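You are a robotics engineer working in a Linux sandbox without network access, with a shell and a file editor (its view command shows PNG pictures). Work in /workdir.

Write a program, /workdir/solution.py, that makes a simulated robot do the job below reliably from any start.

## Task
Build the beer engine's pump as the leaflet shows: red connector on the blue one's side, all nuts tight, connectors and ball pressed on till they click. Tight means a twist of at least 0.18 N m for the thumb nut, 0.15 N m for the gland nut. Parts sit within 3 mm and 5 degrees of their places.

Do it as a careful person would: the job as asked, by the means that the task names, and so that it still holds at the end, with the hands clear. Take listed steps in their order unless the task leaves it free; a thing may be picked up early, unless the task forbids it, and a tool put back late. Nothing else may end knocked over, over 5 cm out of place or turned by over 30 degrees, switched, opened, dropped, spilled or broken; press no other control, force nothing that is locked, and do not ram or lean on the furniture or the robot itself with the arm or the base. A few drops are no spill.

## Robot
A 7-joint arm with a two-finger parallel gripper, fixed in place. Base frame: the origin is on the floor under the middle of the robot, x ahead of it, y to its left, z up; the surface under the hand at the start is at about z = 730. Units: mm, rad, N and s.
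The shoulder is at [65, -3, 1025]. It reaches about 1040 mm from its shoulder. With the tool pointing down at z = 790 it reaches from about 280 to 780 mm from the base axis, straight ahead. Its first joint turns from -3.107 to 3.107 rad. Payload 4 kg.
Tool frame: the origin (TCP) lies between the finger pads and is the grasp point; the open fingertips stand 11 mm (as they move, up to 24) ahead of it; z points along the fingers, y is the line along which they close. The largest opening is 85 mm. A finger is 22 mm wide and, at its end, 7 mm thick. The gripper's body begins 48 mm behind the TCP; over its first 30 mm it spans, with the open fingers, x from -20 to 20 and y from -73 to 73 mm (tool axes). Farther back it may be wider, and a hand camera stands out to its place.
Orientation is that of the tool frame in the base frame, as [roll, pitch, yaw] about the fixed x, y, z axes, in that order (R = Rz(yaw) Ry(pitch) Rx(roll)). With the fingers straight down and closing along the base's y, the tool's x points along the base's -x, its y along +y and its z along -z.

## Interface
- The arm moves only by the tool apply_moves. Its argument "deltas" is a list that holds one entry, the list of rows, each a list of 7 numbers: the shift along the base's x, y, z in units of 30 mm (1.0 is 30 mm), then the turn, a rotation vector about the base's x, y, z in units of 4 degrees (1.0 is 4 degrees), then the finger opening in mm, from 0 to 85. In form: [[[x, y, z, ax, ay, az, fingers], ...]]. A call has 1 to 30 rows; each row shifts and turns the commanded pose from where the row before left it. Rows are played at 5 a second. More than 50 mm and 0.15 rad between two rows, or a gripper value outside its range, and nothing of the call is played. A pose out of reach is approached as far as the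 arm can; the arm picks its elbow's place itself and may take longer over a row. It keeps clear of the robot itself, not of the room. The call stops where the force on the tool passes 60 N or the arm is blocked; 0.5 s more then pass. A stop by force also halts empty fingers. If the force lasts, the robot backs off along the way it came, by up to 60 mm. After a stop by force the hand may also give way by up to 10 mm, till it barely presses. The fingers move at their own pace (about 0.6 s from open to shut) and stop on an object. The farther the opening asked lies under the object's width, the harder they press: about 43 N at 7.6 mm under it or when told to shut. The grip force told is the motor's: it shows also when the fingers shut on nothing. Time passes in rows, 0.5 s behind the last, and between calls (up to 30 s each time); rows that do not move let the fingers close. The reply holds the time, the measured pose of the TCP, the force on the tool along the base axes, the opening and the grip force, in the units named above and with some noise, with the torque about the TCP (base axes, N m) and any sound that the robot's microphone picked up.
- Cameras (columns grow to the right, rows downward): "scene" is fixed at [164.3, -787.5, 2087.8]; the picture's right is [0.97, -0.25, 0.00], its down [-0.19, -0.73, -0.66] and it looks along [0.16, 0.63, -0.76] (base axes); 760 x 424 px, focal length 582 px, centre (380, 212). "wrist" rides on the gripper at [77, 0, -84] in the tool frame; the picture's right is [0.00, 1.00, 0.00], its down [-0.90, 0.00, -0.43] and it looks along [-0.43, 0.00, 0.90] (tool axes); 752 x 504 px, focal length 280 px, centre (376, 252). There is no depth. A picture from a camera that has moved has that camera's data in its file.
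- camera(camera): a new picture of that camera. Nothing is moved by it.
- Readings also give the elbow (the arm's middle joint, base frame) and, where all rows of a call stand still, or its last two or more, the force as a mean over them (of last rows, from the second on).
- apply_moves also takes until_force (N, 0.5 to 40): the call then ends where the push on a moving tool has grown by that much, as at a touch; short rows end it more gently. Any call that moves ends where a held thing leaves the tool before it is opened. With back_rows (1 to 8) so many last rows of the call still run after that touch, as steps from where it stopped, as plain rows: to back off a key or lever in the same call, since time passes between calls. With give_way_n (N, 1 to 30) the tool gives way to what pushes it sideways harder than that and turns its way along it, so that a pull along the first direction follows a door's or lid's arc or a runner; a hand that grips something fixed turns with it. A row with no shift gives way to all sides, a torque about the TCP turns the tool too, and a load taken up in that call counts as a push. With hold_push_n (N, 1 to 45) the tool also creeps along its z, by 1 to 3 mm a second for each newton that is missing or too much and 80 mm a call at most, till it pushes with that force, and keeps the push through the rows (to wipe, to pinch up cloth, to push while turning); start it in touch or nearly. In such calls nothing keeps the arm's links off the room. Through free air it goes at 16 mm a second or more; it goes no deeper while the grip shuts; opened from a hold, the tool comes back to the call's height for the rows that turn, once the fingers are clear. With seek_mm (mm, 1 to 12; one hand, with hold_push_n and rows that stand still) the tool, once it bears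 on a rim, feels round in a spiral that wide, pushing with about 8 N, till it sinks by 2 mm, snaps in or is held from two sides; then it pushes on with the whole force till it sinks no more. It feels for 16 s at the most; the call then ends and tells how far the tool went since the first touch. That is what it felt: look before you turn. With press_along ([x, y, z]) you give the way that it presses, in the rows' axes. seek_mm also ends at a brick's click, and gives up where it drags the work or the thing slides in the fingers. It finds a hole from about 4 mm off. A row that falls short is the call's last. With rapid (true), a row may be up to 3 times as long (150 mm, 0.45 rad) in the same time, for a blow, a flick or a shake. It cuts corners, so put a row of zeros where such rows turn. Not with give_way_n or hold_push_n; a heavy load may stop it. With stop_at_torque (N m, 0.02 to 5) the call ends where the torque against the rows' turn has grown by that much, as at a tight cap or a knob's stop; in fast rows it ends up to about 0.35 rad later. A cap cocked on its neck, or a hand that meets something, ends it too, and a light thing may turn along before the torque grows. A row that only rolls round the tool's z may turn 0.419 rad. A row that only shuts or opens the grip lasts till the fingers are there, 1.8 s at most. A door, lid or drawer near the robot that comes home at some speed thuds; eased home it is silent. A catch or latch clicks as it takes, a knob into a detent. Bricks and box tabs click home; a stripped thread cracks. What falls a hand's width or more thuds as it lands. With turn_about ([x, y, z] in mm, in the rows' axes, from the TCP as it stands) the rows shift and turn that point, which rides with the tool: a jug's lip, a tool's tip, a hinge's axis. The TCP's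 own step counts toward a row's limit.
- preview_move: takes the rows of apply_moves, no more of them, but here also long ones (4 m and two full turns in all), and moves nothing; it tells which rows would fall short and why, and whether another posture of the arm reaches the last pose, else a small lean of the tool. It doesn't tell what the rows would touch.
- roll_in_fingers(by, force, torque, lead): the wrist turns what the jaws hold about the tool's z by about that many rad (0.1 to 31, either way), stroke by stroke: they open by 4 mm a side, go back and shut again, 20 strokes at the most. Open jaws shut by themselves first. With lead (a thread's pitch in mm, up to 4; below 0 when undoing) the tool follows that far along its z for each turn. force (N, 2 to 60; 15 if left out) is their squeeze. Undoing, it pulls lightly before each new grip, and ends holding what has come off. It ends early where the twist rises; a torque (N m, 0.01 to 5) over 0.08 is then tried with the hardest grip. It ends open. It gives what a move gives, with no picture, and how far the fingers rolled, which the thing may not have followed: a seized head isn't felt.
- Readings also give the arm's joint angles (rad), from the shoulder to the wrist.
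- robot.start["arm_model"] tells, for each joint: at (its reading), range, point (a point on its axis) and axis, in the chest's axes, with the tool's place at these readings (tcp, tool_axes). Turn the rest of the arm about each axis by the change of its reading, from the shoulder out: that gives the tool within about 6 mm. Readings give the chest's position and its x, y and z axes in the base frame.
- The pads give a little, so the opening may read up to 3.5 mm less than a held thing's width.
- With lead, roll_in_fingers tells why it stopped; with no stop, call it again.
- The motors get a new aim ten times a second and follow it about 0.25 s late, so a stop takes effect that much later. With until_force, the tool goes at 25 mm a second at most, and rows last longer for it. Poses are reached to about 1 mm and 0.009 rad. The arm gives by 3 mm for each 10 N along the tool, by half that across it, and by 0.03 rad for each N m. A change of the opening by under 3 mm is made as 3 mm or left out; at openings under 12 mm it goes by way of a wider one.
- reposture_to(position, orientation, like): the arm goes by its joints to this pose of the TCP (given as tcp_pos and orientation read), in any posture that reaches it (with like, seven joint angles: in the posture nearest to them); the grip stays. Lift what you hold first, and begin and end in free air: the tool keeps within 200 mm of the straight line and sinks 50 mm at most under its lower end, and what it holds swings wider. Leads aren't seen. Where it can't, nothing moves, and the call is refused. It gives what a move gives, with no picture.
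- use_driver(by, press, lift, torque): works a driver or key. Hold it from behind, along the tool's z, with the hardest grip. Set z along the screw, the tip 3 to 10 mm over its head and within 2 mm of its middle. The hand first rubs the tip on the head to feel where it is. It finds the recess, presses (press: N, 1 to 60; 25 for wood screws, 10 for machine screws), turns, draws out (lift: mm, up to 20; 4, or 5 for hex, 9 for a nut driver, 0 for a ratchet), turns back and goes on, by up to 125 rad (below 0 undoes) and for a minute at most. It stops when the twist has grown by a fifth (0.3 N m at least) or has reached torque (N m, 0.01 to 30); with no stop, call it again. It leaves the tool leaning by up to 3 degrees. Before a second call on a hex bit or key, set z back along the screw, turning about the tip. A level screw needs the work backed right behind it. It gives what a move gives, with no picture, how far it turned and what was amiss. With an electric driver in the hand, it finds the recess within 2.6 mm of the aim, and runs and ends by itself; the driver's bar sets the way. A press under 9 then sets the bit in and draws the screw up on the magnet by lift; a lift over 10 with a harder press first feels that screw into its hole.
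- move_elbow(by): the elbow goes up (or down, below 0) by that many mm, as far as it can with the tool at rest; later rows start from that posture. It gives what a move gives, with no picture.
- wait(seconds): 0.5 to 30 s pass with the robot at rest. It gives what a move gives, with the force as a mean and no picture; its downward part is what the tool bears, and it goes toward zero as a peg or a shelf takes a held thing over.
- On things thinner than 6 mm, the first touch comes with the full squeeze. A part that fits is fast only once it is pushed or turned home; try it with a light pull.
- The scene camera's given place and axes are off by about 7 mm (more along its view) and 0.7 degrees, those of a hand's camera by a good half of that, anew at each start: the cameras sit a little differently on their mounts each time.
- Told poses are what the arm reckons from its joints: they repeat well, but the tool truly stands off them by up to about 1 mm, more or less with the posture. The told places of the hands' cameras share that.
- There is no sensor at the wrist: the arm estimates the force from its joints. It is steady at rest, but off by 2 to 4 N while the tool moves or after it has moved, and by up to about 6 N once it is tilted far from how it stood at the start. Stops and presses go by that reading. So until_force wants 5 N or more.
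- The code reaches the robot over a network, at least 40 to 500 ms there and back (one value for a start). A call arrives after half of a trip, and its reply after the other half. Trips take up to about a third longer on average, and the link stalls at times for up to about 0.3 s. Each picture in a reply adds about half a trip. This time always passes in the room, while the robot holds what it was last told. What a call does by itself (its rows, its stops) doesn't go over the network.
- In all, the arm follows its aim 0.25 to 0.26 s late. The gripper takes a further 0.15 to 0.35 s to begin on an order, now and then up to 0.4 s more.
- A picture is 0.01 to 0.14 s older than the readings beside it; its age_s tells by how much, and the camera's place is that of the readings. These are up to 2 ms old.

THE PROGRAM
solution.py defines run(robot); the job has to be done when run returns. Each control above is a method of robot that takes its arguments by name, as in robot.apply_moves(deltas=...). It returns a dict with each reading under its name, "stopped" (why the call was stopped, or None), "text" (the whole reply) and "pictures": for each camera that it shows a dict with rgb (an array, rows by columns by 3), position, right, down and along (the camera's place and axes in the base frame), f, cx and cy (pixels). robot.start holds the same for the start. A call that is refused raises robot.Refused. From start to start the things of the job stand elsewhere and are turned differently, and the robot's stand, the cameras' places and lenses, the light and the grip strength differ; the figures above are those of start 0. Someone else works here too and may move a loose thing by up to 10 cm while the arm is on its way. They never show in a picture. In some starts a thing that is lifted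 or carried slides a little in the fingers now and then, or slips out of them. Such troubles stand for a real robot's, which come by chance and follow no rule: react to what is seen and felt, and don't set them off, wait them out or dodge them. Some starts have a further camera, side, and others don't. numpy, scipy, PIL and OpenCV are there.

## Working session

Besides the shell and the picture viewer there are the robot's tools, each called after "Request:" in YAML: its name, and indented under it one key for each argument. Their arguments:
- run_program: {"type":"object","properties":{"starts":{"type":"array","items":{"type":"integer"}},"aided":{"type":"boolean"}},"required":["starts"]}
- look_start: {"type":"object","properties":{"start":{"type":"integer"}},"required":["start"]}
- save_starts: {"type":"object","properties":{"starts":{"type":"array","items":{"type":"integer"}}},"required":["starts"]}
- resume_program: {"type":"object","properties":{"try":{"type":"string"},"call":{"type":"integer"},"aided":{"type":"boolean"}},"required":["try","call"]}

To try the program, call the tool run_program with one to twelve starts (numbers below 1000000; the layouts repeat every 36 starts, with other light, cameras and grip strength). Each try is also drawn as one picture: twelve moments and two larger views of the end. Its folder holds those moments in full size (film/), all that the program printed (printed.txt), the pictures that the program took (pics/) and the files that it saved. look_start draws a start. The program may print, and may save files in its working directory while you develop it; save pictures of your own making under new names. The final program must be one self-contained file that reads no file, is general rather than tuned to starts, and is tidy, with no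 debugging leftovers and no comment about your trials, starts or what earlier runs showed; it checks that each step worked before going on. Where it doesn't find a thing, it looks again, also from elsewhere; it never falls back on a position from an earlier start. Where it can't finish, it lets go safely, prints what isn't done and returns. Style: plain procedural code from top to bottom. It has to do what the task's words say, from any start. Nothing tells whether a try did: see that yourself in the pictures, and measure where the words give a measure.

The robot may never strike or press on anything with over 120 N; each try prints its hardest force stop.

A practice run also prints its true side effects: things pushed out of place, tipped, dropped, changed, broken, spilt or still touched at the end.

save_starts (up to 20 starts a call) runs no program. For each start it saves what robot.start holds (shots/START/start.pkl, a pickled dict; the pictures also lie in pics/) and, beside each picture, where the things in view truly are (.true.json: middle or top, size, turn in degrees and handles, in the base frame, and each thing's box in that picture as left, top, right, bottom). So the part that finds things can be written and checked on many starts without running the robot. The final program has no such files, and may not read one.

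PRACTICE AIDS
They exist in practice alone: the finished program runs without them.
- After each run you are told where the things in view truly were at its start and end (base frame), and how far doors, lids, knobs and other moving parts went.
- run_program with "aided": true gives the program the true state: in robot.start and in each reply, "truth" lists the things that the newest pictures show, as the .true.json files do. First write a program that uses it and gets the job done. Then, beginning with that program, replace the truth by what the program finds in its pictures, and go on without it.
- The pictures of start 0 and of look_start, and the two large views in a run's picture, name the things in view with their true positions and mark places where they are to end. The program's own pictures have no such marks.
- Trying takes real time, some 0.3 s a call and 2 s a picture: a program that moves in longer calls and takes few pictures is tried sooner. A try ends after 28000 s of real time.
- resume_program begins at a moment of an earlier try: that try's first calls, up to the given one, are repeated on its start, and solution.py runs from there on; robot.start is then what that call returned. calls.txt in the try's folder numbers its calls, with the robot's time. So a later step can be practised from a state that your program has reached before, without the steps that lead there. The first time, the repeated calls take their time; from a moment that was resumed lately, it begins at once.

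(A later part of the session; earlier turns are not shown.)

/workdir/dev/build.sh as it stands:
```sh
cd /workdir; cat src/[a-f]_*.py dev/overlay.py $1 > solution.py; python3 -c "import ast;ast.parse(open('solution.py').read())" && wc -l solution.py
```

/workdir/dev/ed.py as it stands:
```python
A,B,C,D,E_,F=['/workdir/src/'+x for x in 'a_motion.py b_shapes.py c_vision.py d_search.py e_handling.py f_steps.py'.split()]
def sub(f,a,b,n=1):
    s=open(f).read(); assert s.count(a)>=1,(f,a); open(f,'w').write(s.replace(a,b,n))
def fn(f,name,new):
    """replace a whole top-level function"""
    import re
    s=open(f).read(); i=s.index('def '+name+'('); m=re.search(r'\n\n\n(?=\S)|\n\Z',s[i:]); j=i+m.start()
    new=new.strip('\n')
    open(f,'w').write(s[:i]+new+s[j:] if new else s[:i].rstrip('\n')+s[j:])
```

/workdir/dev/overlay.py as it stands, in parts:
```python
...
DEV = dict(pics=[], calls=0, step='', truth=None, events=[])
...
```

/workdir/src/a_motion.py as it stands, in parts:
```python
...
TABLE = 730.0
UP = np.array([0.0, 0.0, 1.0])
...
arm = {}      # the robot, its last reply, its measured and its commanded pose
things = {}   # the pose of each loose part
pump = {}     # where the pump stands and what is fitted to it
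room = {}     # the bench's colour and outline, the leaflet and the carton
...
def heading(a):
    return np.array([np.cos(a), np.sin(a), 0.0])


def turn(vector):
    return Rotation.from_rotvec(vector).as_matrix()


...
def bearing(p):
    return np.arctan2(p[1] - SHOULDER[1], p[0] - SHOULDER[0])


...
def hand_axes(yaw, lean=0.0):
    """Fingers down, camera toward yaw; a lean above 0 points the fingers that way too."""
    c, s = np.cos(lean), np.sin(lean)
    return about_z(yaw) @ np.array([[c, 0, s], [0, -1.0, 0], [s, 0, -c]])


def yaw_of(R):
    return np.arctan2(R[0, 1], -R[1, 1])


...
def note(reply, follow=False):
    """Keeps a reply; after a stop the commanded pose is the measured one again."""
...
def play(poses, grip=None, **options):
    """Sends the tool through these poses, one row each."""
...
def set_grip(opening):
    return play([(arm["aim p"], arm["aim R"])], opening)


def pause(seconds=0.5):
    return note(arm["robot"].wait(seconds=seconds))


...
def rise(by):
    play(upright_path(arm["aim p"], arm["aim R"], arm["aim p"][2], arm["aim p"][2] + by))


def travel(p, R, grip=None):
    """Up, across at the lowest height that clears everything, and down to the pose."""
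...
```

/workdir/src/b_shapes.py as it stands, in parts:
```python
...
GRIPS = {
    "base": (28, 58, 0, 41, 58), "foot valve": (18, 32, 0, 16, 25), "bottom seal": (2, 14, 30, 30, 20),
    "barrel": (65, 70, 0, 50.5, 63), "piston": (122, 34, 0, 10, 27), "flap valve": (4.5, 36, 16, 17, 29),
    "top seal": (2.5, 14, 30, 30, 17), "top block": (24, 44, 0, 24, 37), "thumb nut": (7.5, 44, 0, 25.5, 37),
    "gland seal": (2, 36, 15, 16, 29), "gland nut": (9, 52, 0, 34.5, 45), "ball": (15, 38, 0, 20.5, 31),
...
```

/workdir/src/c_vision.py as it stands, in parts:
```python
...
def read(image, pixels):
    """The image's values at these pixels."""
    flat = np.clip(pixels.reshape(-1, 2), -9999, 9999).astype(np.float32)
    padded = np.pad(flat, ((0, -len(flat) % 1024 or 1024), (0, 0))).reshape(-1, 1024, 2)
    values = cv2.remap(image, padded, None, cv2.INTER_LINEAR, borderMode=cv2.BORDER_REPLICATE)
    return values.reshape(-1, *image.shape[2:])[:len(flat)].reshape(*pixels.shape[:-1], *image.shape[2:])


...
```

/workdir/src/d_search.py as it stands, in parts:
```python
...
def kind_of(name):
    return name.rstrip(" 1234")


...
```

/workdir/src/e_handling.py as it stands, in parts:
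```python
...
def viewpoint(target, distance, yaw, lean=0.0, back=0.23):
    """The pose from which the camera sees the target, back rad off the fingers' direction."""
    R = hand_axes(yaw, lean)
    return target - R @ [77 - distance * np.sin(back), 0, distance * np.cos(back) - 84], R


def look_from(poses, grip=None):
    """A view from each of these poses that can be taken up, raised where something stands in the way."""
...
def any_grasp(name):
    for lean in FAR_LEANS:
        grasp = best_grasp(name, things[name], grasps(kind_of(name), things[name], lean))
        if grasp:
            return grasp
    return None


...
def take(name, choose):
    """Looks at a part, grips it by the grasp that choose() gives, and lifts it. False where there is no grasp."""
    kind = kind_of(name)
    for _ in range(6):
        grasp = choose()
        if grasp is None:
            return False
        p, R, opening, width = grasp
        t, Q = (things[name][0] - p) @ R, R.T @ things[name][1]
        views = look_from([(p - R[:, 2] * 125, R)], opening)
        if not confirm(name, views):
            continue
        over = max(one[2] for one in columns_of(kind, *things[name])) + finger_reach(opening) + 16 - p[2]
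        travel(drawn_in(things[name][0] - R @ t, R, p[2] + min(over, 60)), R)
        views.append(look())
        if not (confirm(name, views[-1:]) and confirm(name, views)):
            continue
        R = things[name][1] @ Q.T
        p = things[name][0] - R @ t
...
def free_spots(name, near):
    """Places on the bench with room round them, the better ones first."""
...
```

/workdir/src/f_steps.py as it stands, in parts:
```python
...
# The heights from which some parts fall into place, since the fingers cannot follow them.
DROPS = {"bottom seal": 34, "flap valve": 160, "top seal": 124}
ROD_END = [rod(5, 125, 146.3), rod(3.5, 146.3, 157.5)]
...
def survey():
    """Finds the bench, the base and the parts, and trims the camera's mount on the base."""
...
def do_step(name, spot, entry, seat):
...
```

Request:
run_program:
  starts: [0,22,30]
  aided: true

```text
start 0: the program ran to its end; ended at 394 s after 304 calls; force stops 0; side effects: none; picture: runs/023_start0/film.png
truly, at the start (base frame, mm): pump base middle [454.0, 313.0, 808.0], turned -45.0 degrees; foot valve middle [163.0, 487.0, 743.0], turned 89.0 degrees; bottom seal middle [322.0, 201.0, 734.0], turned 8.0 degrees; pump barrel middle [240.0, 554.0, 777.0], turned -149.0 degrees; piston middle [326.0, 431.0, 810.0], turned 6.0 degrees; top seal middle [233.0, 381.0, 734.0], turned -171.0 degrees; top block middle [661.0, 226.0, 747.0], turned -14.0 degrees; gland seal middle [827.0, 154.0, 734.0], turned -123.0 degrees; thumb nut middle [374.0, 118.0, 737.0], turned 51.0 degrees; thumb nut middle [538.0, 190.0, 737.0], turned 18.0 degrees; thumb nut middle [634.0, 41.0, 737.0], turned -98.0 degrees; thumb nut middle [541.0, 59.0, 737.0], turned 58.0 degrees; gland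 nut middle [565.0, -24.0, 741.0], turned -83.0 degrees; rod ball middle [590.0, 108.0, 739.0], turned -22.0 degrees; inlet connector middle [470.0, 67.0, 739.0], turned 133.0 degrees; outlet connector middle [850.0, 89.0, 739.0], turned 123.0 degrees
truly, at the end (base frame, mm): pump base middle [454.0, 313.0, 808.0], turned -45.0 degrees; foot valve middle [163.0, 487.0, 743.0], turned 89.0 degrees; bottom seal middle [322.0, 201.0, 734.0], turned 8.0 degrees; piston middle [326.0, 431.0, 810.0], turned 6.0 degrees; flap valve middle [7.0, 503.0, 736.0], turned -142.0 degrees; top seal middle [238.0, 373.0, 734.0], turned -169.0 degrees; top block middle [661.0, 226.0, 747.0], turned -14.0 degrees; gland seal middle [827.0, 154.0, 734.0], turned -123.0 degrees; thumb nut middle [374.0, 118.0, 737.0], turned 51.0 degrees; thumb nut middle [538.0, 190.0, 737.0], turned 18.0 degrees; thumb nut middle [634.0, 41.0, 737.0], turned -98.0 degrees; thumb nut middle [541.0, 59.0, 737.0], turned 58.0 degrees; gland nut middle [565.0, -24.0, 741.0], turned -83.0 degrees; rod ball middle [590.0, 108.0, 739.0], turned -22.0 degrees; inlet connector middle [470.0, 67.0, 739.0], turned 133.0 degrees; outlet connector middle [850.0, 89.0, 739.0], turned 123.0 degrees
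2.5 32 32:d3,t0,m1 33:d4,t0,m4 32:d5,t0,m0 33:d2,t0,m0
4 32 33:d3,t1,m4 33:d3,t0,m4 33:d3,t0,m0 33:d4,t1,m1
5 32 33:d4,t0,m0 32:d4,t1,m0 33:d4,t0,m1 33:d5,t0,m1
6 32 33:d5,t0,m1 33:d5,t1,m0 32:d6,t1,m0 33:d5,t0,m0
5 36 37:d5,t1,m0 38:d5,t0,m1 37:d4,t0,m1 37:d4,t1,m1

start 22: the program ran to its end; ended at 361 s after 292 calls; force stops 0; side effects: none; picture: runs/023_start22/film.png
truly, at the start (base frame, mm): pump base middle [581.0, 90.0, 808.0], turned 86.0 degrees; foot valve middle [293.0, 23.0, 743.0], turned 158.0 degrees; bottom seal middle [405.0, 158.0, 734.0], turned 59.0 degrees; pump barrel middle [576.0, 282.0, 777.0], turned -127.0 degrees; piston middle [430.0, 443.0, 810.0], turned -111.0 degrees; flap valve middle [694.0, 353.0, 736.0], turned -43.0 degrees; top seal middle [341.0, 287.0, 734.0], turned -108.0 degrees; top block middle [403.0, -271.0, 747.0], turned 126.0 degrees; gland seal middle [344.0, -94.0, 734.0], turned 88.0 degrees; thumb nut middle [275.0, 122.0, 737.0], turned -25.0 degrees; thumb nut middle [402.0, 43.0, 737.0], turned -87.0 degrees; thumb nut middle [399.0, -133.0, 737.0], turned 78.0 degrees; thumb nut middle [490.0, -426.0, 737.0], turned -99.0 degrees; gland nut middle [642.0, -38.0, 741.0], turned -59.0 degrees; rod ball middle [520.0, -20.0, 739.0], turned 79.0 degrees; inlet connector middle [524.0, -67.0, 739.0], turned 95.0 degrees
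truly, at the end (base frame, mm): pump base middle [581.0, 90.0, 808.0], turned 86.0 degrees; foot valve middle [293.0, 23.0, 743.0], turned 158.0 degrees; bottom seal middle [405.0, 158.0, 734.0], turned 59.0 degrees; pump barrel middle [576.0, 282.0, 777.0], turned -127.0 degrees; piston middle [430.0, 443.0, 810.0], turned -111.0 degrees; flap valve middle [694.0, 353.0, 736.0], turned -43.0 degrees; top seal middle [356.0, 280.0, 734.0], turned -107.0 degrees; top block middle [403.0, -271.0, 747.0], turned 126.0 degrees; gland seal middle [344.0, -94.0, 734.0], turned 88.0 degrees; thumb nut middle [275.0, 122.0, 737.0], turned -25.0 degrees; thumb nut middle [402.0, 43.0, 737.0], turned -87.0 degrees; thumb nut middle [399.0, -133.0, 737.0], turned 78.0 degrees; thumb nut middle [490.0, -426.0, 737.0], turned -99.0 degrees; gland nut middle [642.0, -38.0, 741.0], turned -59.0 degrees; rod ball middle [520.0, -20.0, 739.0], turned 79.0 degrees; inlet connector middle [524.0, -67.0, 739.0], turned 95.0 degrees
2.5 32 32:d3,t0,m1 33:d3,t0,m0 32:d3,t0,m1 33:d2,t0,m1
4 32 33:d3,t1,m1 32:d3,t0,m1 33:d4,t1,m0 33:d3,t0,m1
5 32 33:d4,t1,m1 34:d4,t1,m1 33:d5,t0,m0 33:d4,t0,m1
6 32 32:d5,t0,m1 33:d6,t1,m1 32:d6,t1,m0 32:d7,t1,m1
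5 36 38:d5,t0,m1 37:d3,t0,m4 36:d34,t0,m4 36:d5,t0,m0

start 30: the program ran to its end; ended at 331 s after 301 calls; force stops 0; side effects: none; picture: runs/023_start30/film.png
truly, at the start (base frame, mm): pump base middle [399.0, 438.0, 808.0], turned 104.0 degrees; foot valve middle [374.0, 754.0, 743.0], turned 45.0 degrees; bottom seal middle [147.0, 764.0, 734.0], turned 152.0 degrees; pump barrel middle [226.0, 705.0, 777.0], turned 21.0 degrees; piston middle [18.0, 654.0, 810.0], turned -14.0 degrees; flap valve middle [411.0, 857.0, 736.0], turned 95.0 degrees; top seal middle [194.0, 472.0, 734.0], turned -177.0 degrees; top block middle [679.0, 228.0, 747.0], turned 115.0 degrees; gland seal middle [336.0, 306.0, 734.0], turned 112.0 degrees; thumb nut middle [360.0, 630.0, 737.0], turned -136.0 degrees; thumb nut middle [710.0, 28.0, 737.0], turned 176.0 degrees; thumb nut middle [528.0, 370.0, 737.0], turned -10.0 degrees; thumb nut middle [491.0, 178.0, 737.0], turned 49.0 degrees; gland nut middle [643.0, 418.0, 741.0], turned 41.0 degrees; rod ball middle [597.0, 132.0, 739.0], turned 74.0 degrees; inlet connector middle [551.0, 163.0, 739.0], turned -62.0 degrees
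truly, at the end (base frame, mm): pump base middle [399.0, 438.0, 808.0], turned 104.0 degrees; foot valve middle [374.0, 754.0, 743.0], turned 45.0 degrees; bottom seal middle [147.0, 764.0, 734.0], turned 152.0 degrees; pump barrel middle [226.0, 705.0, 777.0], turned 21.0 degrees; piston middle [18.0, 654.0, 810.0], turned -14.0 degrees; flap valve middle [411.0, 857.0, 736.0], turned 95.0 degrees; top seal middle [182.0, 471.0, 734.0], turned -180.0 degrees; top block middle [679.0, 228.0, 747.0], turned 115.0 degrees; thumb nut middle [360.0, 630.0, 737.0], turned -136.0 degrees; thumb nut middle [710.0, 28.0, 737.0], turned 176.0 degrees; thumb nut middle [528.0, 370.0, 737.0], turned -10.0 degrees; thumb nut middle [491.0, 178.0, 737.0], turned 49.0 degrees; gland nut middle [643.0, 418.0, 741.0], turned 41.0 degrees; rod ball middle [597.0, 132.0, 739.0], turned 74.0 degrees; inlet connector middle [551.0, 163.0, 739.0], turned -62.0 degrees; outlet connector middle [569.0, 481.0, 739.0], turned 112.0 degrees
2.5 32 32:d3,t0,m1 31:d3,t0,m4,STUCK 32:d4,t1,m5 31:d4,t0,m0
4 32 32:d3,t1,m1 33:d4,t1,m2 33:d3,t1,m2 33:d4,t0,m1
5 32 32:d5,t1,m1 32:d6,t1,m0 32:d4,t0,m1 33:d5,t0,m1
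6 32 33:d5,t1,m0 33:d5,t1,m0 33:d6,t1,m0 33:d5,t0,m1
5 36 36:d3,t0,m0 37:d3,t0,m0 37:d3,t1,m1 37:d3,t0,m0
```

```bash
cd /workdir && cat > /tmp/e.py <<'EOF'
exec(open('/workdir/dev/ed.py').read())
sub(B,'"bottom seal": (2, 14, 30, 30, 20)','"bottom seal": (3, 14, 32, 32, 20)')
sub(B,'"top seal": (2.5, 14, 30, 30, 17)','"top seal": (5.6, 14, 32, 32, 16)')
sub(F,'DROPS = {"bottom seal": 34, "flap valve": 160, "top seal": 124}','DROPS = {"bottom seal": 35, "flap valve": 160, "top seal": 124}')
sub(E_,'''        views = look_from([(p - R[:, 2] * 125, R)], opening)
''','''        views = (look_from([(p - R[:, 2] * 125, R)], opening)
                 or look_from([viewpoint(things[name][0], 220, yaw_of(R), 0.3)], opening)
                 or look_from([viewpoint(things[name][0], 300, bearing(p), 0.4)], opening))
''')
EOF
python3 /tmp/e.py; cat > dev/x4.py <<'EOF'
def _run(robot):
    arm.update({"robot": robot, "held": None, "grip": 85.0, "trim": np.zeros(6), "failed poses": []}); pump["fitted"] = {}; room.update({"columns": [], "kept free": []})
    note(robot.start, True); survey(); do_step.__globals__['DEV']['step'] = 'x'
    pickle.dump(({k: v for k, v in arm.items() if k not in ('robot', 'reply') and not isinstance(k, tuple)}, things, {k: v for k, v in pump.items() if k != 'views'}, room), open('state0.pkl', 'wb'))
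    N = {'barrel': 'pump barrel', 'ball': 'rod ball', 'blue connector': 'inlet connector', 'red connector': 'outlet connector'}
    rng = np.random.default_rng(int(abs(pump['p'][0])))
    for rnd in (0, 1):
      for name in ('foot valve', 'flap valve', 'top seal', 'thumb nut 1', 'thumb nut 2', 'gland seal', 'gland nut', 'piston', 'barrel'):
        DEV['step'] = 'drop %d %s' % (rnd, name)
        try:
            if name not in things or things[name][1][2, 2] < 0.9 or not take(name, lambda: any_grasp(name)): continue
            spot = free_spots(name, things[name][0])[0]; a = bearing(spot); lean0 = np.arctan2(arm['hold'][1][0, 2], -arm['hold'][1][2, 2])
            R = hand_axes(a, lean0 + (0.9 if lean0 < 0.2 else -0.9) * rnd); h = (180, 70)[rnd]
            q = spot + UP * h - R @ arm['hold'][0]; side = heading(a + np.pi / 2)
            travel(q - side * (90 if not rnd else 0), R); op = arm['opening']; k = kind_of(name); arm['held'] = None
            if rnd: set_grip(op)
            else: play([(q + side * s, R) for s in (-60, -25, 10, 45)], op)
            pause(2); things[name] = (spot, np.eye(3))
            for sw in (-0.6, 0.6): look_from([viewpoint(spot, 330, a + sw, 0)], 85)
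            c = [t for t in DEV['truth'] if t['name'] == N.get(k, k)]
            t = min(c, key=lambda t: np.linalg.norm(t['centre'] - spot)); d = np.linalg.norm((t['centre'] - spot)[:2])
            DEV['events'].append('%s%d t%d z%d d%d' % (name[:7], rnd, t['tilt'], t['centre'][2] - 730, d))
            things[name] = (np.array([*t['centre'][:2], TABLE]), np.eye(3)) if t['tilt'] < 5 else (np.array([*t['centre'][:2], TABLE + 10]), turn([0, 1.57, 0]))
        except Exception as e:
            DEV['events'].append('%s %r' % (name, e)); arm['held'] = None; rise(40)
EOF
bash dev/build.sh dev/x4.py
```

```text
1627 solution.py
```

Request:
run_program:
  starts: [0,3,9,13,30]
  aided: true

```text
start 0: the program ran to its end; ended at 460 s after 293 calls; force stops 0; side effects: none; picture: runs/024_start0/film.png
truly, at the start (base frame, mm): pump base middle [454.0, 313.0, 808.0], turned -45.0 degrees; foot valve middle [163.0, 487.0, 743.0], turned 89.0 degrees; bottom seal middle [322.0, 201.0, 734.0], turned 8.0 degrees; pump barrel middle [240.0, 554.0, 777.0], turned -149.0 degrees; piston middle [326.0, 431.0, 810.0], turned 6.0 degrees; top seal middle [233.0, 381.0, 734.0], turned -171.0 degrees; top block middle [661.0, 226.0, 747.0], turned -14.0 degrees; gland seal middle [827.0, 154.0, 734.0], turned -123.0 degrees; thumb nut middle [374.0, 118.0, 737.0], turned 51.0 degrees; thumb nut middle [538.0, 190.0, 737.0], turned 18.0 degrees; thumb nut middle [634.0, 41.0, 737.0], turned -98.0 degrees; thumb nut middle [541.0, 59.0, 737.0], turned 58.0 degrees; gland nut middle [565.0, -24.0, 741.0], turned -83.0 degrees; rod ball middle [590.0, 108.0, 739.0], turned -22.0 degrees; inlet connector middle [470.0, 67.0, 739.0], turned 133.0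 degrees; outlet connector middle [850.0, 89.0, 739.0], turned 123.0 degrees
truly, at the end (base frame, mm): pump base middle [454.0, 313.0, 808.0], turned -45.0 degrees; bottom seal middle [322.0, 201.0, 734.0], turned 8.0 degrees; pump barrel middle [408.0, 498.0, 756.0], turned -115.0 degrees; piston middle [526.0, 420.0, 744.0], turned 47.0 degrees; top seal middle [216.0, 345.0, 734.0], turned 166.0 degrees; top block middle [661.0, 226.0, 747.0], turned -14.0 degrees; gland seal middle [729.0, -95.0, 740.0], turned -165.0 degrees; thumb nut middle [374.0, 118.0, 737.0], turned 51.0 degrees; thumb nut middle [538.0, 190.0, 737.0], turned 18.0 degrees; thumb nut middle [665.0, 21.0, 737.0], turned -99.0 degrees; thumb nut middle [709.0, -89.0, 743.0], turned 2.0 degrees; gland nut middle [607.0, -42.0, 741.0], turned -70.0 degrees; rod ball middle [590.0, 108.0, 739.0], turned -22.0 degrees; inlet connector middle [470.0, 67.0, 739.0], turned 133.0 degrees; outlet connector middle [850.0, 89.0, 739.0], turned 123.0 degrees
0 fitted; drop 0 foot valve@54 heard: thud; foot va0 t90 z8 d169; drop 0 flap valve@75 heard: thud; flap va0 t180 z6 d42; drop 0 top seal@106 heard: thud; top sea0 t180 z4 d38; drop 0 thumb nut 1@127 heard: thud; thumb n0 t0 z7 d18; drop 0 thumb nut 2@147 heard: thud; thumb n0 t0 z7 d19; drop 0 gland seal@169 heard: thud; gland s0 t90 z10 d35; drop 0 gland nut@189 heard: thud; gland n0 t0 z11 d35; drop 0 piston@209 heard: thud; piston0 t97 z14 d158; drop 0 barrel@229 heard: thud; barrel0 t90 z26 d184; thu

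start 3: the program ran to its end; ended at 445 s after 302 calls; force stops 0; side effects: none; picture: runs/024_start3/film.png
truly, at the start (base frame, mm): pump base middle [490.0, -41.0, 808.0], turned -99.0 degrees; foot valve middle [582.0, -153.0, 743.0], turned -107.0 degrees; bottom seal middle [344.0, 151.0, 734.0], turned 150.0 degrees; pump barrel middle [515.0, 268.0, 777.0], turned 51.0 degrees; piston middle [366.0, 404.0, 810.0], turned -130.0 degrees; flap valve middle [552.0, 108.0, 736.0], turned 111.0 degrees; top seal middle [662.0, 390.0, 734.0], turned -172.0 degrees; top block middle [389.0, -313.0, 747.0], turned 9.0 degrees; gland seal middle [317.0, -203.0, 734.0], turned 27.0 degrees; thumb nut middle [291.0, -73.0, 737.0], turned -15.0 degrees; thumb nut middle [308.0, 51.0, 737.0], turned 129.0 degrees; thumb nut middle [622.0, -228.0, 737.0], turned 156.0 degrees; thumb nut middle [288.0, -282.0, 737.0], turned -106.0 degrees; gland nut middle [736.0, -283.0, 741.0], turned 62.0 degrees; rod ball middle [621.0, -146.0, 739.0], turned -6.0 degrees; inlet connector middle [546.0, -207.0, 739.0], turned -125.0 degrees
truly, at the end (base frame, mm): pump base middle [490.0, -41.0, 808.0], turned -99.0 degrees; foot valve middle [697.0, -344.0, 738.0], turned -70.0 degrees; bottom seal middle [344.0, 151.0, 734.0], turned 150.0 degrees; pump barrel middle [345.0, 314.0, 756.0], turned 133.0 degrees; piston middle [474.0, 265.0, 744.0], turned -166.0 degrees; flap valve middle [623.0, 122.0, 736.0], turned -83.0 degrees; top seal middle [573.0, 386.0, 734.0], turned -121.0 degrees; top block middle [389.0, -313.0, 747.0], turned 9.0 degrees; gland seal middle [316.0, 506.0, 740.0], turned -44.0 degrees; thumb nut middle [468.0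, -359.0, 737.0], turned -3.0 degrees; thumb nut middle [520.0, 136.0, 737.0], turned -75.0 degrees; thumb nut middle [516.0, -301.0, 737.0], turned 64.0 degrees; thumb nut middle [288.0, -282.0, 737.0], turned -106.0 degrees; gland nut middle [586.0, -277.0, 741.0], turned 175.0 degrees; rod ball middle [621.0, -146.0, 739.0], turned -6.0 degrees; inlet connector middle [546.0, -207.0, 739.0], turned -125.0 degrees
0 fitted; drop 0 foot valve@51 out of reach, approached as far as the arm can: row 1 (row 1; foot va0 t90 z8 d90; drop 0 flap valve@71 heard: thud; flap va0 t180 z6 d10; drop 0 top seal@93 heard: thud; top sea0 t180 z4 d59; drop 0 thumb nut 1@112 heard: thud; thumb n0 t0 z7 d41; drop 0 thumb nut 2@131 heard: thud; thumb n0 t0 z7 d94; drop 0 gland seal@151 heard: thud; gland s0 t0 z4 d26; drop 0 gland nut@170 heard: thud; gland n0 t180 z11 d66; drop 0 piston@188 heard: thud; piston0 t97 z14 d190; drop 0 ba

start 9: the program ran to its end; ended at 433 s after 297 calls; force stops 0; side effects: none; picture: runs/024_start9/film.png
truly, at the start (base frame, mm): pump base middle [423.0, -79.0, 808.0], turned 102.0 degrees; foot valve middle [623.0, 239.0, 743.0], turned -37.0 degrees; bottom seal middle [408.0, 185.0, 734.0], turned -180.0 degrees; pump barrel middle [640.0, 59.0, 777.0], turned -104.0 degrees; piston middle [575.0, -56.0, 810.0], turned -45.0 degrees; flap valve middle [541.0, 53.0, 736.0], turned 176.0 degrees; top seal middle [345.0, 357.0, 734.0], turned -121.0 degrees; top block middle [647.0, -191.0, 747.0], turned 179.0 degrees; gland seal middle [415.0, 61.0, 734.0], turned -137.0 degrees; thumb nut middle [426.0, -225.0, 737.0], turned 138.0 degrees; thumb nut middle [563.0, -150.0, 737.0], turned 174.0 degrees; thumb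 nut middle [622.0, -444.0, 737.0], turned 161.0 degrees; thumb nut middle [329.0, -237.0, 737.0], turned 145.0 degrees; gland nut middle [420.0, -382.0, 741.0], turned 70.0 degrees; rod ball middle [600.0, -384.0, 739.0], turned 49.0 degrees; inlet connector middle [309.0, -291.0, 739.0], turned -115.0 degrees
truly, at the end (base frame, mm): pump base middle [423.0, -79.0, 808.0], turned 102.0 degrees; bottom seal middle [408.0, 185.0, 734.0], turned -180.0 degrees; pump barrel middle [536.0, -112.0, 757.0], turned -12.0 degrees; piston middle [267.0, 498.0, 739.0], turned 76.0 degrees; top block middle [647.0, -191.0, 747.0], turned -177.0 degrees; thumb nut middle [564.0, -150.0, 737.0], turned 174.0 degrees; thumb nut middle [622.0, -444.0, 737.0], turned 161.0 degrees; gland nut middle [439.0, -286.0, 741.0], turned 58.0 degrees; rod ball middle [600.0, -384.0, 739.0], turned 49.0 degrees; inlet connector middle [309.0, -291.0, 739.0], turned -115.0 degrees; outlet connector middle [525.0, -333.0, 739.0], turned -136.0 degrees
0 fitted; drop 0 foot valve@57 heard: thud; foot va0 t90 z8 d9; drop 0 flap valve@81 out of reach, approached as far as the arm can: row 3 (row 3; flap va0 t180 z6 d18; drop 0 top seal@107 heard: thud; top sea0 t180 z4 d44; drop 0 thumb nut 1@126 heard: thud; thumb n0 t0 z7 d36; drop 0 thumb nut 2@144 heard: thud; thumb n0 t0 z7 d41; drop 0 gland seal@164 heard: thud; gland s0 t90 z10 d215; drop 0 gland nut@183 heard: thud; gland n0 t0 z11 d17; drop 0 piston@203 heard: thud; piston0 t101 z9 d73; drop 0 ba

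start 13: the program ran to its end; ended at 729 s after 424 calls; force stops 0; side effects: none; picture: runs/024_start13/film.png
truly, at the start (base frame, mm): pump base middle [353.0, 294.0, 808.0], turned -46.0 degrees; foot valve middle [498.0, 595.0, 743.0], turned -128.0 degrees; bottom seal middle [140.0, 463.0, 734.0], turned 146.0 degrees; pump barrel middle [410.0, 432.0, 777.0], turned 20.0 degrees; piston middle [374.0, 504.0, 810.0], turned 154.0 degrees; flap valve middle [278.0, 391.0, 736.0], turned 128.0 degrees; top seal middle [29.0, 642.0, 734.0], turned 36.0 degrees; top block middle [550.0, 324.0, 747.0], turned -137.0 degrees; gland seal middle [636.0, 115.0, 734.0], turned -40.0 degrees; thumb nut middle [609.0, 533.0, 737.0], turned 101.0 degrees; thumb nut middle [530.0, 153.0, 737.0], turned 158.0 degrees; thumb nut middle [439.0, 213.0, 737.0], turned 54.0 degrees; thumb nut middle [700.0, 300.0, 737.0], turned 157.0 degrees; gland nut middle [642.0, 9.0, 741.0], turned 37.0 degrees; rod ball middle [616.0, 385.0, 739.0], turned -27.0 degrees; inlet connector middle [464.0, 109.0, 739.0], turned -51.0 degrees
truly, at the end (base frame, mm): pump base middle [353.0, 294.0, 808.0], turned -46.0 degrees; foot valve middle [302.0, 458.0, 738.0], turned -139.0 degrees; bottom seal middle [139.0, 457.0, 734.0], turned 142.0 degrees; pump barrel middle [422.0, 481.0, 777.0], turned 20.0 degrees; piston middle [120.0, 467.0, 746.0], turned 167.0 degrees; flap valve middle [291.0, 539.0, 736.0], turned 88.0 degrees; top seal middle [242.0, 483.0, 734.0], turned -99.0 degrees; top block middle [550.0, 324.0, 747.0], turned -137.0 degrees; gland seal middle [728.0, 55.0, 734.0], turned 139.0 degrees; thumb nut middle [609.0, 533.0, 737.0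], turned 101.0 degrees; thumb nut middle [631.0, 128.0, 737.0], turned 37.0 degrees; thumb nut middle [249.0, 481.0, 737.0], turned -88.0 degrees; thumb nut middle [700.0, 300.0, 737.0], turned 157.0 degrees; gland nut middle [600.0, 7.0, 741.0], turned 9.0 degrees; rod ball middle [616.0, 385.0, 739.0], turned -27.0 degrees; inlet connector middle [464.0, 109.0, 739.0], turned -51.0 degrees
0 fitted; drop 0 foot valve@52 heard: thud; foot va0 t90 z8 d105; drop 0 flap valve@69 stopped in row 1: the held thing left the tool; the commande; drop 0 flap valve@74 heard: thud; flap va0 t180 z6 d73; drop 0 top seal@93 heard: thud; top sea0 t13 z11 d142; drop 0 thumb nut 1@111 heard: thud; thumb n0 t0 z7 d40; drop 0 thumb nut 2@129 heard: thud; thumb nut 2 ValueError('min() iterable argument is empty'); drop 0 gland seal@149 heard: thud; gland seal ValueError('min() iterable argument is empty'); drop

start 30: the program ran to its end; ended at 474 s after 305 calls; force stops 0; side effects: eng valve on the floor; picture: runs/024_start30/film.png
truly, at the start (base frame, mm): pump base middle [399.0, 438.0, 808.0], turned 104.0 degrees; foot valve middle [374.0, 754.0, 743.0], turned 45.0 degrees; bottom seal middle [147.0, 764.0, 734.0], turned 152.0 degrees; pump barrel middle [226.0, 705.0, 777.0], turned 21.0 degrees; piston middle [18.0, 654.0, 810.0], turned -14.0 degrees; flap valve middle [411.0, 857.0, 736.0], turned 95.0 degrees; top seal middle [194.0, 472.0, 734.0], turned -177.0 degrees; top block middle [679.0, 228.0, 747.0], turned 115.0 degrees; gland seal middle [336.0, 306.0, 734.0], turned 112.0 degrees; thumb nut middle [360.0, 630.0, 737.0], turned -136.0 degrees; thumb nut middle [710.0, 28.0, 737.0], turned 176.0 degrees; thumb nut middle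 [528.0, 370.0, 737.0], turned -10.0 degrees; thumb nut middle [491.0, 178.0, 737.0], turned 49.0 degrees; gland nut middle [643.0, 418.0, 741.0], turned 41.0 degrees; rod ball middle [597.0, 132.0, 739.0], turned 74.0 degrees; inlet connector middle [551.0, 163.0, 739.0], turned -62.0 degrees
truly, at the end (base frame, mm): 
0 fitted; drop 0 foot valve@52 heard: thud; foot va0 t90 z8 d48; drop 0 flap valve@66 stopped in row 1: the held thing left the tool; the commande; drop 0 flap valve@71 heard: thud; flap va0 t0 z6 d76; drop 0 top seal@91 heard: thud; top sea0 t0 z4 d38; drop 0 thumb nut 1@111 heard: thud; thumb n0 t0 z7 d22; drop 0 thumb nut 2@131 heard: thud; thumb n0 t0 z7 d27; drop 0 gland seal@150 heard: thud; gland s0 t180 z4 d154; drop 0 gland nut@170 heard: thud; gland n0 t180 z11 d116; drop 0 piston@190 heard: thu
```

```bash
cd /workdir; ls; wc -l src/*.py; cat src/a_motion.py
```

```text
dev
pics
runs
shots
solution.py
src
start0
tab.py
  301 src/a_motion.py
   78 src/b_shapes.py
  205 src/c_vision.py
  165 src/d_search.py
  376 src/e_handling.py
  409 src/f_steps.py
 1534 total
"""Builds the beer engine's pump in the order of the leaflet."""
import cv2
import numpy as np
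from scipy.optimize import least_squares
from scipy.spatial.transform import Rotation

# Lengths are in mm and angles in rad. Heights named "z" are in the base frame,
# all other heights count from the table top or from a part's own bottom.
TABLE = 730.0
UP = np.array([0.0, 0.0, 1.0])
SHOULDER = np.array([60.0, 0.0, 1024.75])
UPPER_ARM, FOREARM, HAND = 420.8, 314.3, 309.5
FULL_STRETCH = 726.0

arm = {}      # the robot, its last reply, its measured and its commanded pose
things = {}   # the pose of each loose part
pump = {}     # where the pump stands and what is fitted to it
room = {}     # the bench's colour and outline, the leaflet and the carton


class Trouble(Exception):
    """A step did not come out as it should."""


# ---------------------------------------------------------------- geometry

def wrap(a):
    return (a + np.pi) % (2 * np.pi) - np.pi


def heading(a):
    return np.array([np.cos(a), np.sin(a), 0.0])


def turn(vector):
    return Rotation.from_rotvec(vector).as_matrix()


def about_z(a):
    c, s = np.cos(a), np.sin(a)
    return np.array([[c, -s, 0], [s, c, 0], [0, 0, 1.0]])


def bearing(p):
    return np.arctan2(p[1] - SHOULDER[1], p[0] - SHOULDER[0])


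def distance_out(p):
    return np.hypot(p[0] - SHOULDER[0], p[1] - SHOULDER[1])


def polar(a, r, z):
    return np.array([SHOULDER[0] + r * np.cos(a), SHOULDER[1] + r * np.sin(a), z])


def hand_axes(yaw, lean=0.0):
    """Fingers down, camera toward yaw; a lean above 0 points the fingers that way too."""
    c, s = np.cos(lean), np.sin(lean)
    return about_z(yaw) @ np.array([[c, 0, s], [0, -1.0, 0], [s, 0, -c]])


def yaw_of(R):
    return np.arctan2(R[0, 1], -R[1, 1])


def joints_for(p, R):
    """The joint angles of a pose with the elbow up, and how far the wrist is from the shoulder."""
    w = np.asarray(p) - R[:, 2] * HAND - SHOULDER
    d = np.linalg.norm(w)
    elbow = np.arccos(np.clip((d * d - UPPER_ARM ** 2 - FOREARM ** 2) / (2 * UPPER_ARM * FOREARM), -1, 1))
    first = np.arctan2(w[1], w[0])
    second = np.arctan2(np.hypot(w[0], w[1]), w[2]) - np.arctan2(
        FOREARM * np.sin(elbow), UPPER_ARM + FOREARM * np.cos(elbow))
    M = (about_z(first) @ turn([0, second + elbow, 0])).T @ R @ np.diag([-1.0, -1, 1])
    fifth, seventh = -np.arctan2(M[1, 2], M[0, 2]), -np.arctan2(M[2, 1], -M[2, 0])
    sixth = np.arccos(np.clip(M[2, 2], -1, 1))
    if abs(fifth) > np.pi / 2:
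        fifth, sixth, seventh = wrap(fifth + np.pi), -sixth, wrap(seventh + np.pi)
    return np.array([first, second, 0, elbow, fifth, sixth, seventh]), d


def reachable(p, R):
    q, d = joints_for(p, R)
    wrist = np.asarray(p) - R[:, 2] * HAND
    return 265 < d < FULL_STRETCH and distance_out(wrist) > 120 and all(abs(q[4:]) < [1.3, 1.98, 2.85])


def finger_reach(opening):
    """How far the fingertips stand ahead of the TCP."""
    return np.sqrt(57.5 ** 2 - (opening / 2 - 5.7) ** 2) - 33.2


# ---------------------------------------------------------------- keeping the hand clear

def hand_points(opening):
    """Points on the skin of the hand, in the tool frame."""
    key = ("hand", round(opening))
    if key not in arm:
        t, h = finger_reach(opening), opening / 2
        boxes = [(-20, 20, -45, 45, -106, -48, 6), (-38, 38, -40, 40, -300, -103, 13),
                 (-56, -29, -19, 19, -122, -83, 7), (37, 101, -18, 18, -130, -83, 7),
                 (0, 79, -47, 47, -168, -141, 10)]
        for x, y0, y1, z0, z1, gap in ((11, h, h + 7.5, t - 38, t, 4), (8, h, h + 14, t - 40, t - 3, 4),
                                       (20, min(h, 12), h + 34, t - 62, t - 38, 5),
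                                       (8, 20, max(h + 34, 64) + 2, -96, t - 55, 6)):
            boxes += [(-x, x, y0, y1, z0, z1, gap), (-x, x, -y1, -y0, z0, z1, gap)]
        skin = []
        for box in boxes:
            low, high = np.array(box[0:6:2], float), np.array(box[1:6:2], float)
            axes = [np.linspace(a, b, int((b - a) / box[6]) + 2) for a, b in zip(low, high)]
            grid = np.stack(np.meshgrid(*axes), -1).reshape(-1, 3)
            skin.append(grid[((grid == low) | (grid == high))[:, :2].any(1) | (grid[:, 2] == high[2])])
        arm[key] = np.vstack(skin).astype(np.float32)
    return arm[key]


def column(p, top, radius=0.0, half=(0.0, 0.0), yaw=0.0):
    """An obstacle that fills everything from the table up to the height top."""
    return [p[0], p[1], TABLE + top, radius, half[0], half[1], yaw]


def gap_to(points, columns, least=40.0):
    """The least distance between points and columns, up to least."""
    low, high = points.min(0), points.max(0)
    for x, y, top, radius, hx, hy, yaw in columns:
        span = radius + np.hypot(hx, hy) + least
        if top + least < low[2] or not (low[0] - span < x < high[0] + span and low[1] - span < y < high[1] + span):
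            continue
        near = points[points[:, 2] < top + least]
        if len(near):
            dx, dy, c, s = near[:, 0] - x, near[:, 1] - y, np.cos(yaw), np.sin(yaw)
            side = np.hypot(np.maximum(abs(dx * c + dy * s) - hx, 0), np.maximum(abs(dy * c - dx * s) - hy, 0)) - radius
            over = near[:, 2] - top
            least = min(least, float((np.hypot(np.maximum(side, 0), np.maximum(over, 0))
                                      + np.minimum(np.maximum(side, over), 0)).min()))
    return least


def hand_gap(p, R, opening, columns):
    """How clear the hand is at this pose and on its way straight down to it."""
    skin = hand_points(opening)
    points = skin @ R.T + p
    return min(gap_to(points, columns), points[skin[:, 2] < -20, 2].min() - TABLE)


# ---------------------------------------------------------------- moving

def note(reply, follow=False):
    """Keeps a reply; after a stop the commanded pose is the measured one again."""
    arm["reply"] = reply
    arm["p"] = np.array(reply["tcp_pos"], float)
    arm["R"] = Rotation.from_euler("xyz", reply["orientation"]).as_matrix()
    arm["width"] = reply["gripper_width"]
    arm["force"] = np.array(reply["wrist_force"], float)
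    if follow or reply.get("stopped"):
        arm["aim p"], arm["aim R"] = arm["p"], arm["R"]
    return reply


def play(poses, grip=None, **options):
    """Sends the tool through these poses, one row each."""
    if grip is not None:
        arm["grip"] = float(grip)
    while poses:
        batch, poses, rows = poses[:30], poses[30:], []
        for p, R in batch:
            spin = Rotation.from_matrix(R @ arm["aim R"].T).as_rotvec()
            rows.append([float(v) for v in (*(p - arm["aim p"]) / 30, *np.degrees(spin) / 4, arm["grip"])])
            arm["aim p"], arm["aim R"] = p, R
        stop = note(arm["robot"].apply_moves(deltas=[rows], **options), "hold_push_n" in options)["stopped"]
        if stop and "left the tool" in stop and arm["held"]:
            check_hold(look())
            if "hold_push_n" not in options:
                done = np.argmin([np.linalg.norm(p - arm["p"]) + 200 * np.linalg.norm(R - arm["R"]) for p, R in batch])
                poses = between(arm["p"], arm["R"], *batch[done]) + batch[done + 1:] + poses
        elif stop:
            return stop
    return None


def between(p0, R0, p1, R1, step=40.0, swing=0.13):
    spin = Rotation.from_matrix(R1 @ R0.T).as_rotvec()
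    n = int(max(np.linalg.norm(p1 - p0) / step, np.linalg.norm(spin) / swing)) + 1
    return [(p0 + (p1 - p0) * i / n, turn(spin * i / n) @ R0) for i in range(1, n + 1)]


def move(p, R=None, grip=None, step=40.0, **options):
    """A straight move."""
    R = arm["aim R"] if R is None else R
    return play(between(arm["aim p"], arm["aim R"], np.asarray(p, float), R, step), grip, **options)


def shift(by, step=20.0, **options):
    return move(arm["aim p"] + by, step=step, **options)


def set_grip(opening):
    return play([(arm["aim p"], arm["aim R"])], opening)


def pause(seconds=0.5):
    return note(arm["robot"].wait(seconds=seconds))


def settle(p, R, point=np.zeros(3), within=0.5):
    """Trims the command till this point of the tool truly reads where the pose would put it."""
    for _ in range(3):
        miss = p + R @ point - arm["p"] - arm["R"] @ point
        twist = Rotation.from_matrix(R @ arm["R"].T).as_rotvec()
        if np.linalg.norm(miss * [1, 1, 0.4]) < within and np.linalg.norm(twist) < 0.009:
            break
        if np.linalg.norm(miss) > 6:
            raise Trouble("the hand did not reach its place")
        play([(arm["aim p"] + 0.7 * (p - arm["p"]), turn(0.7 * twist) @ arm["aim R"])])


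def change_posture(p, R):
    """Goes by the joints to a pose high over the table, elbow up."""
    try:
        note(arm["robot"].reposture_to(position=[float(v) for v in p], like=[float(v) for v in joints_for(p, R)[0]],
                                       orientation=[float(v) for v in Rotation.from_matrix(R).as_euler("xyz")]), True)
    except arm["robot"].Refused:
        return False
    arm["aim p"], arm["aim R"] = np.array(p, float), R
    return np.linalg.norm(arm["p"] - p) < 5


def drawn_in(p, R, z):
    """The point at height z over p, or nearer to the robot where that is out of reach."""
    q = np.array([p[0], p[1], z])
    wrist = q - R[:, 2] * HAND - SHOULDER
    over = np.hypot(wrist[0], wrist[1]) - np.sqrt(max((FULL_STRETCH - 0.1) ** 2 - wrist[2] ** 2, 1))
    return q - max(over, 0) * heading(np.arctan2(wrist[1], wrist[0]))


def swing_path(p0, R0, p1, R1):
    """Poses along an arc round the robot; the hand turns the way that its last joint allows."""
    q0, q1 = joints_for(arm["p"], arm["R"])[0], joints_for(p1, R1)[0]
    last = arm["reply"]["joint angles"]
    roll = last[6] + last[4] * np.cos(last[5])
    roll += wrap(q0[6] + q0[4] * np.cos(q0[5]) - roll)
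    guess = q1[0] + q1[6] + q1[4] * np.cos(q1[5]) - q0[0] - roll
    total = guess + wrap(yaw_of(R1) - yaw_of(R0) - guess)
    rest = Rotation.from_matrix((about_z(total) @ R0).T @ R1).as_rotvec()
    a0, a1, r0, r1 = bearing(p0), bearing(p1), distance_out(p0), distance_out(p1)
    length = np.linalg.norm([(a1 - a0) * max(r0, r1), r1 - r0, p1[2] - p0[2]])
    n = int(max(length / 40, (abs(total) + np.linalg.norm(rest)) / 0.135)) + 1
    path = []
    for s in np.cumsum([0.5] + [1.0] * (n - 1) + [0.5]) / n:
        R = about_z(total * s) @ R0 @ turn(rest * s)
        p = polar(a0 + (a1 - a0) * s, r0 + (r1 - r0) * s, p0[2] + (p1[2] - p0[2]) * s)
        path.append((drawn_in(p, R, p[2]), R))
    return path


def upright_path(p, R, z0, z1):
    """Poses straight over p from one height to another, as far as the arm reaches."""
    return [(drawn_in(p, R, z), R) for z in np.linspace(z0, z1, int(abs(z1 - z0) / 28) + 2)[1:]]


def rise(by):
    play(upright_path(arm["aim p"], arm["aim R"], arm["aim p"][2], arm["aim p"][2] + by))


def travel(p, R, grip=None):
    """Up, across at the lowest height that clears everything, and down to the pose."""
    skin = hand_points(min(max(arm["width"], arm["grip"] if grip is None else grip), 85))[::3]
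    skin = np.vstack([skin, load_points()])
    columns = obstacles()
    for attempt in range(4):
        p0, R0 = arm["aim p"], arm["aim R"]
        least = TABLE + 10 if np.linalg.norm((p - p0)[:2]) < 120 else tallest_loose() + 15
        for z in np.arange(min(p0[2], p[2]), TABLE + 470, 15.0):
            start, end = drawn_in(p0, R0, max(p0[2], z)), drawn_in(p, R, max(p[2], z))
            path = swing_path(start, R0, end, R)
            clouds = (skin @ Q.T + q for q, Q in path)
            if (all(265 < joints_for(*pose)[1] for pose in path)
                    and all(cloud[:, 2].min() > least and gap_to(cloud, columns) > 18 for cloud in clouds)):
                break
        poses = upright_path(p0, R0, p0[2], start[2]) if start[2] > p0[2] + 0.1 else []
        for pose in path:
            poses += between(*(poses[-1] if poses else (p0, R0)), *pose, 49, 0.148)
        if attempt == 2:
            rise(max(TABLE + 330 + skin[:, 2].max() - p0[2], 1))
            end = drawn_in(p, R, max(p[2], arm["aim p"][2]))
            change_posture(end, R)
        else:
            stop = play(poses, grip)
            if stop and np.linalg.norm(arm["force"]) > 25:
                raise Trouble("the arm met something on its way")
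        if np.linalg.norm(arm["p"] - end) < 3.5 and np.linalg.norm(arm["R"] - R) < 0.03:
            break
        arm["aim p"], arm["aim R"] = arm["p"], arm["R"]
    else:
        arm["failed poses"].append((p, R))
        raise Trouble("the arm did not get to a pose")
    sag = SHOULDER[2] + UPPER_ARM * np.cos(joints_for(end, R)[0][1]) - arm["reply"]["elbow"][2]
    if sag > 25:
        note(arm["robot"].move_elbow(by=float(sag)))
    if end[2] > p[2] + 0.1 and play(upright_path(p, R, end[2], p[2])):
        raise Trouble("the hand was stopped on its way down")
```

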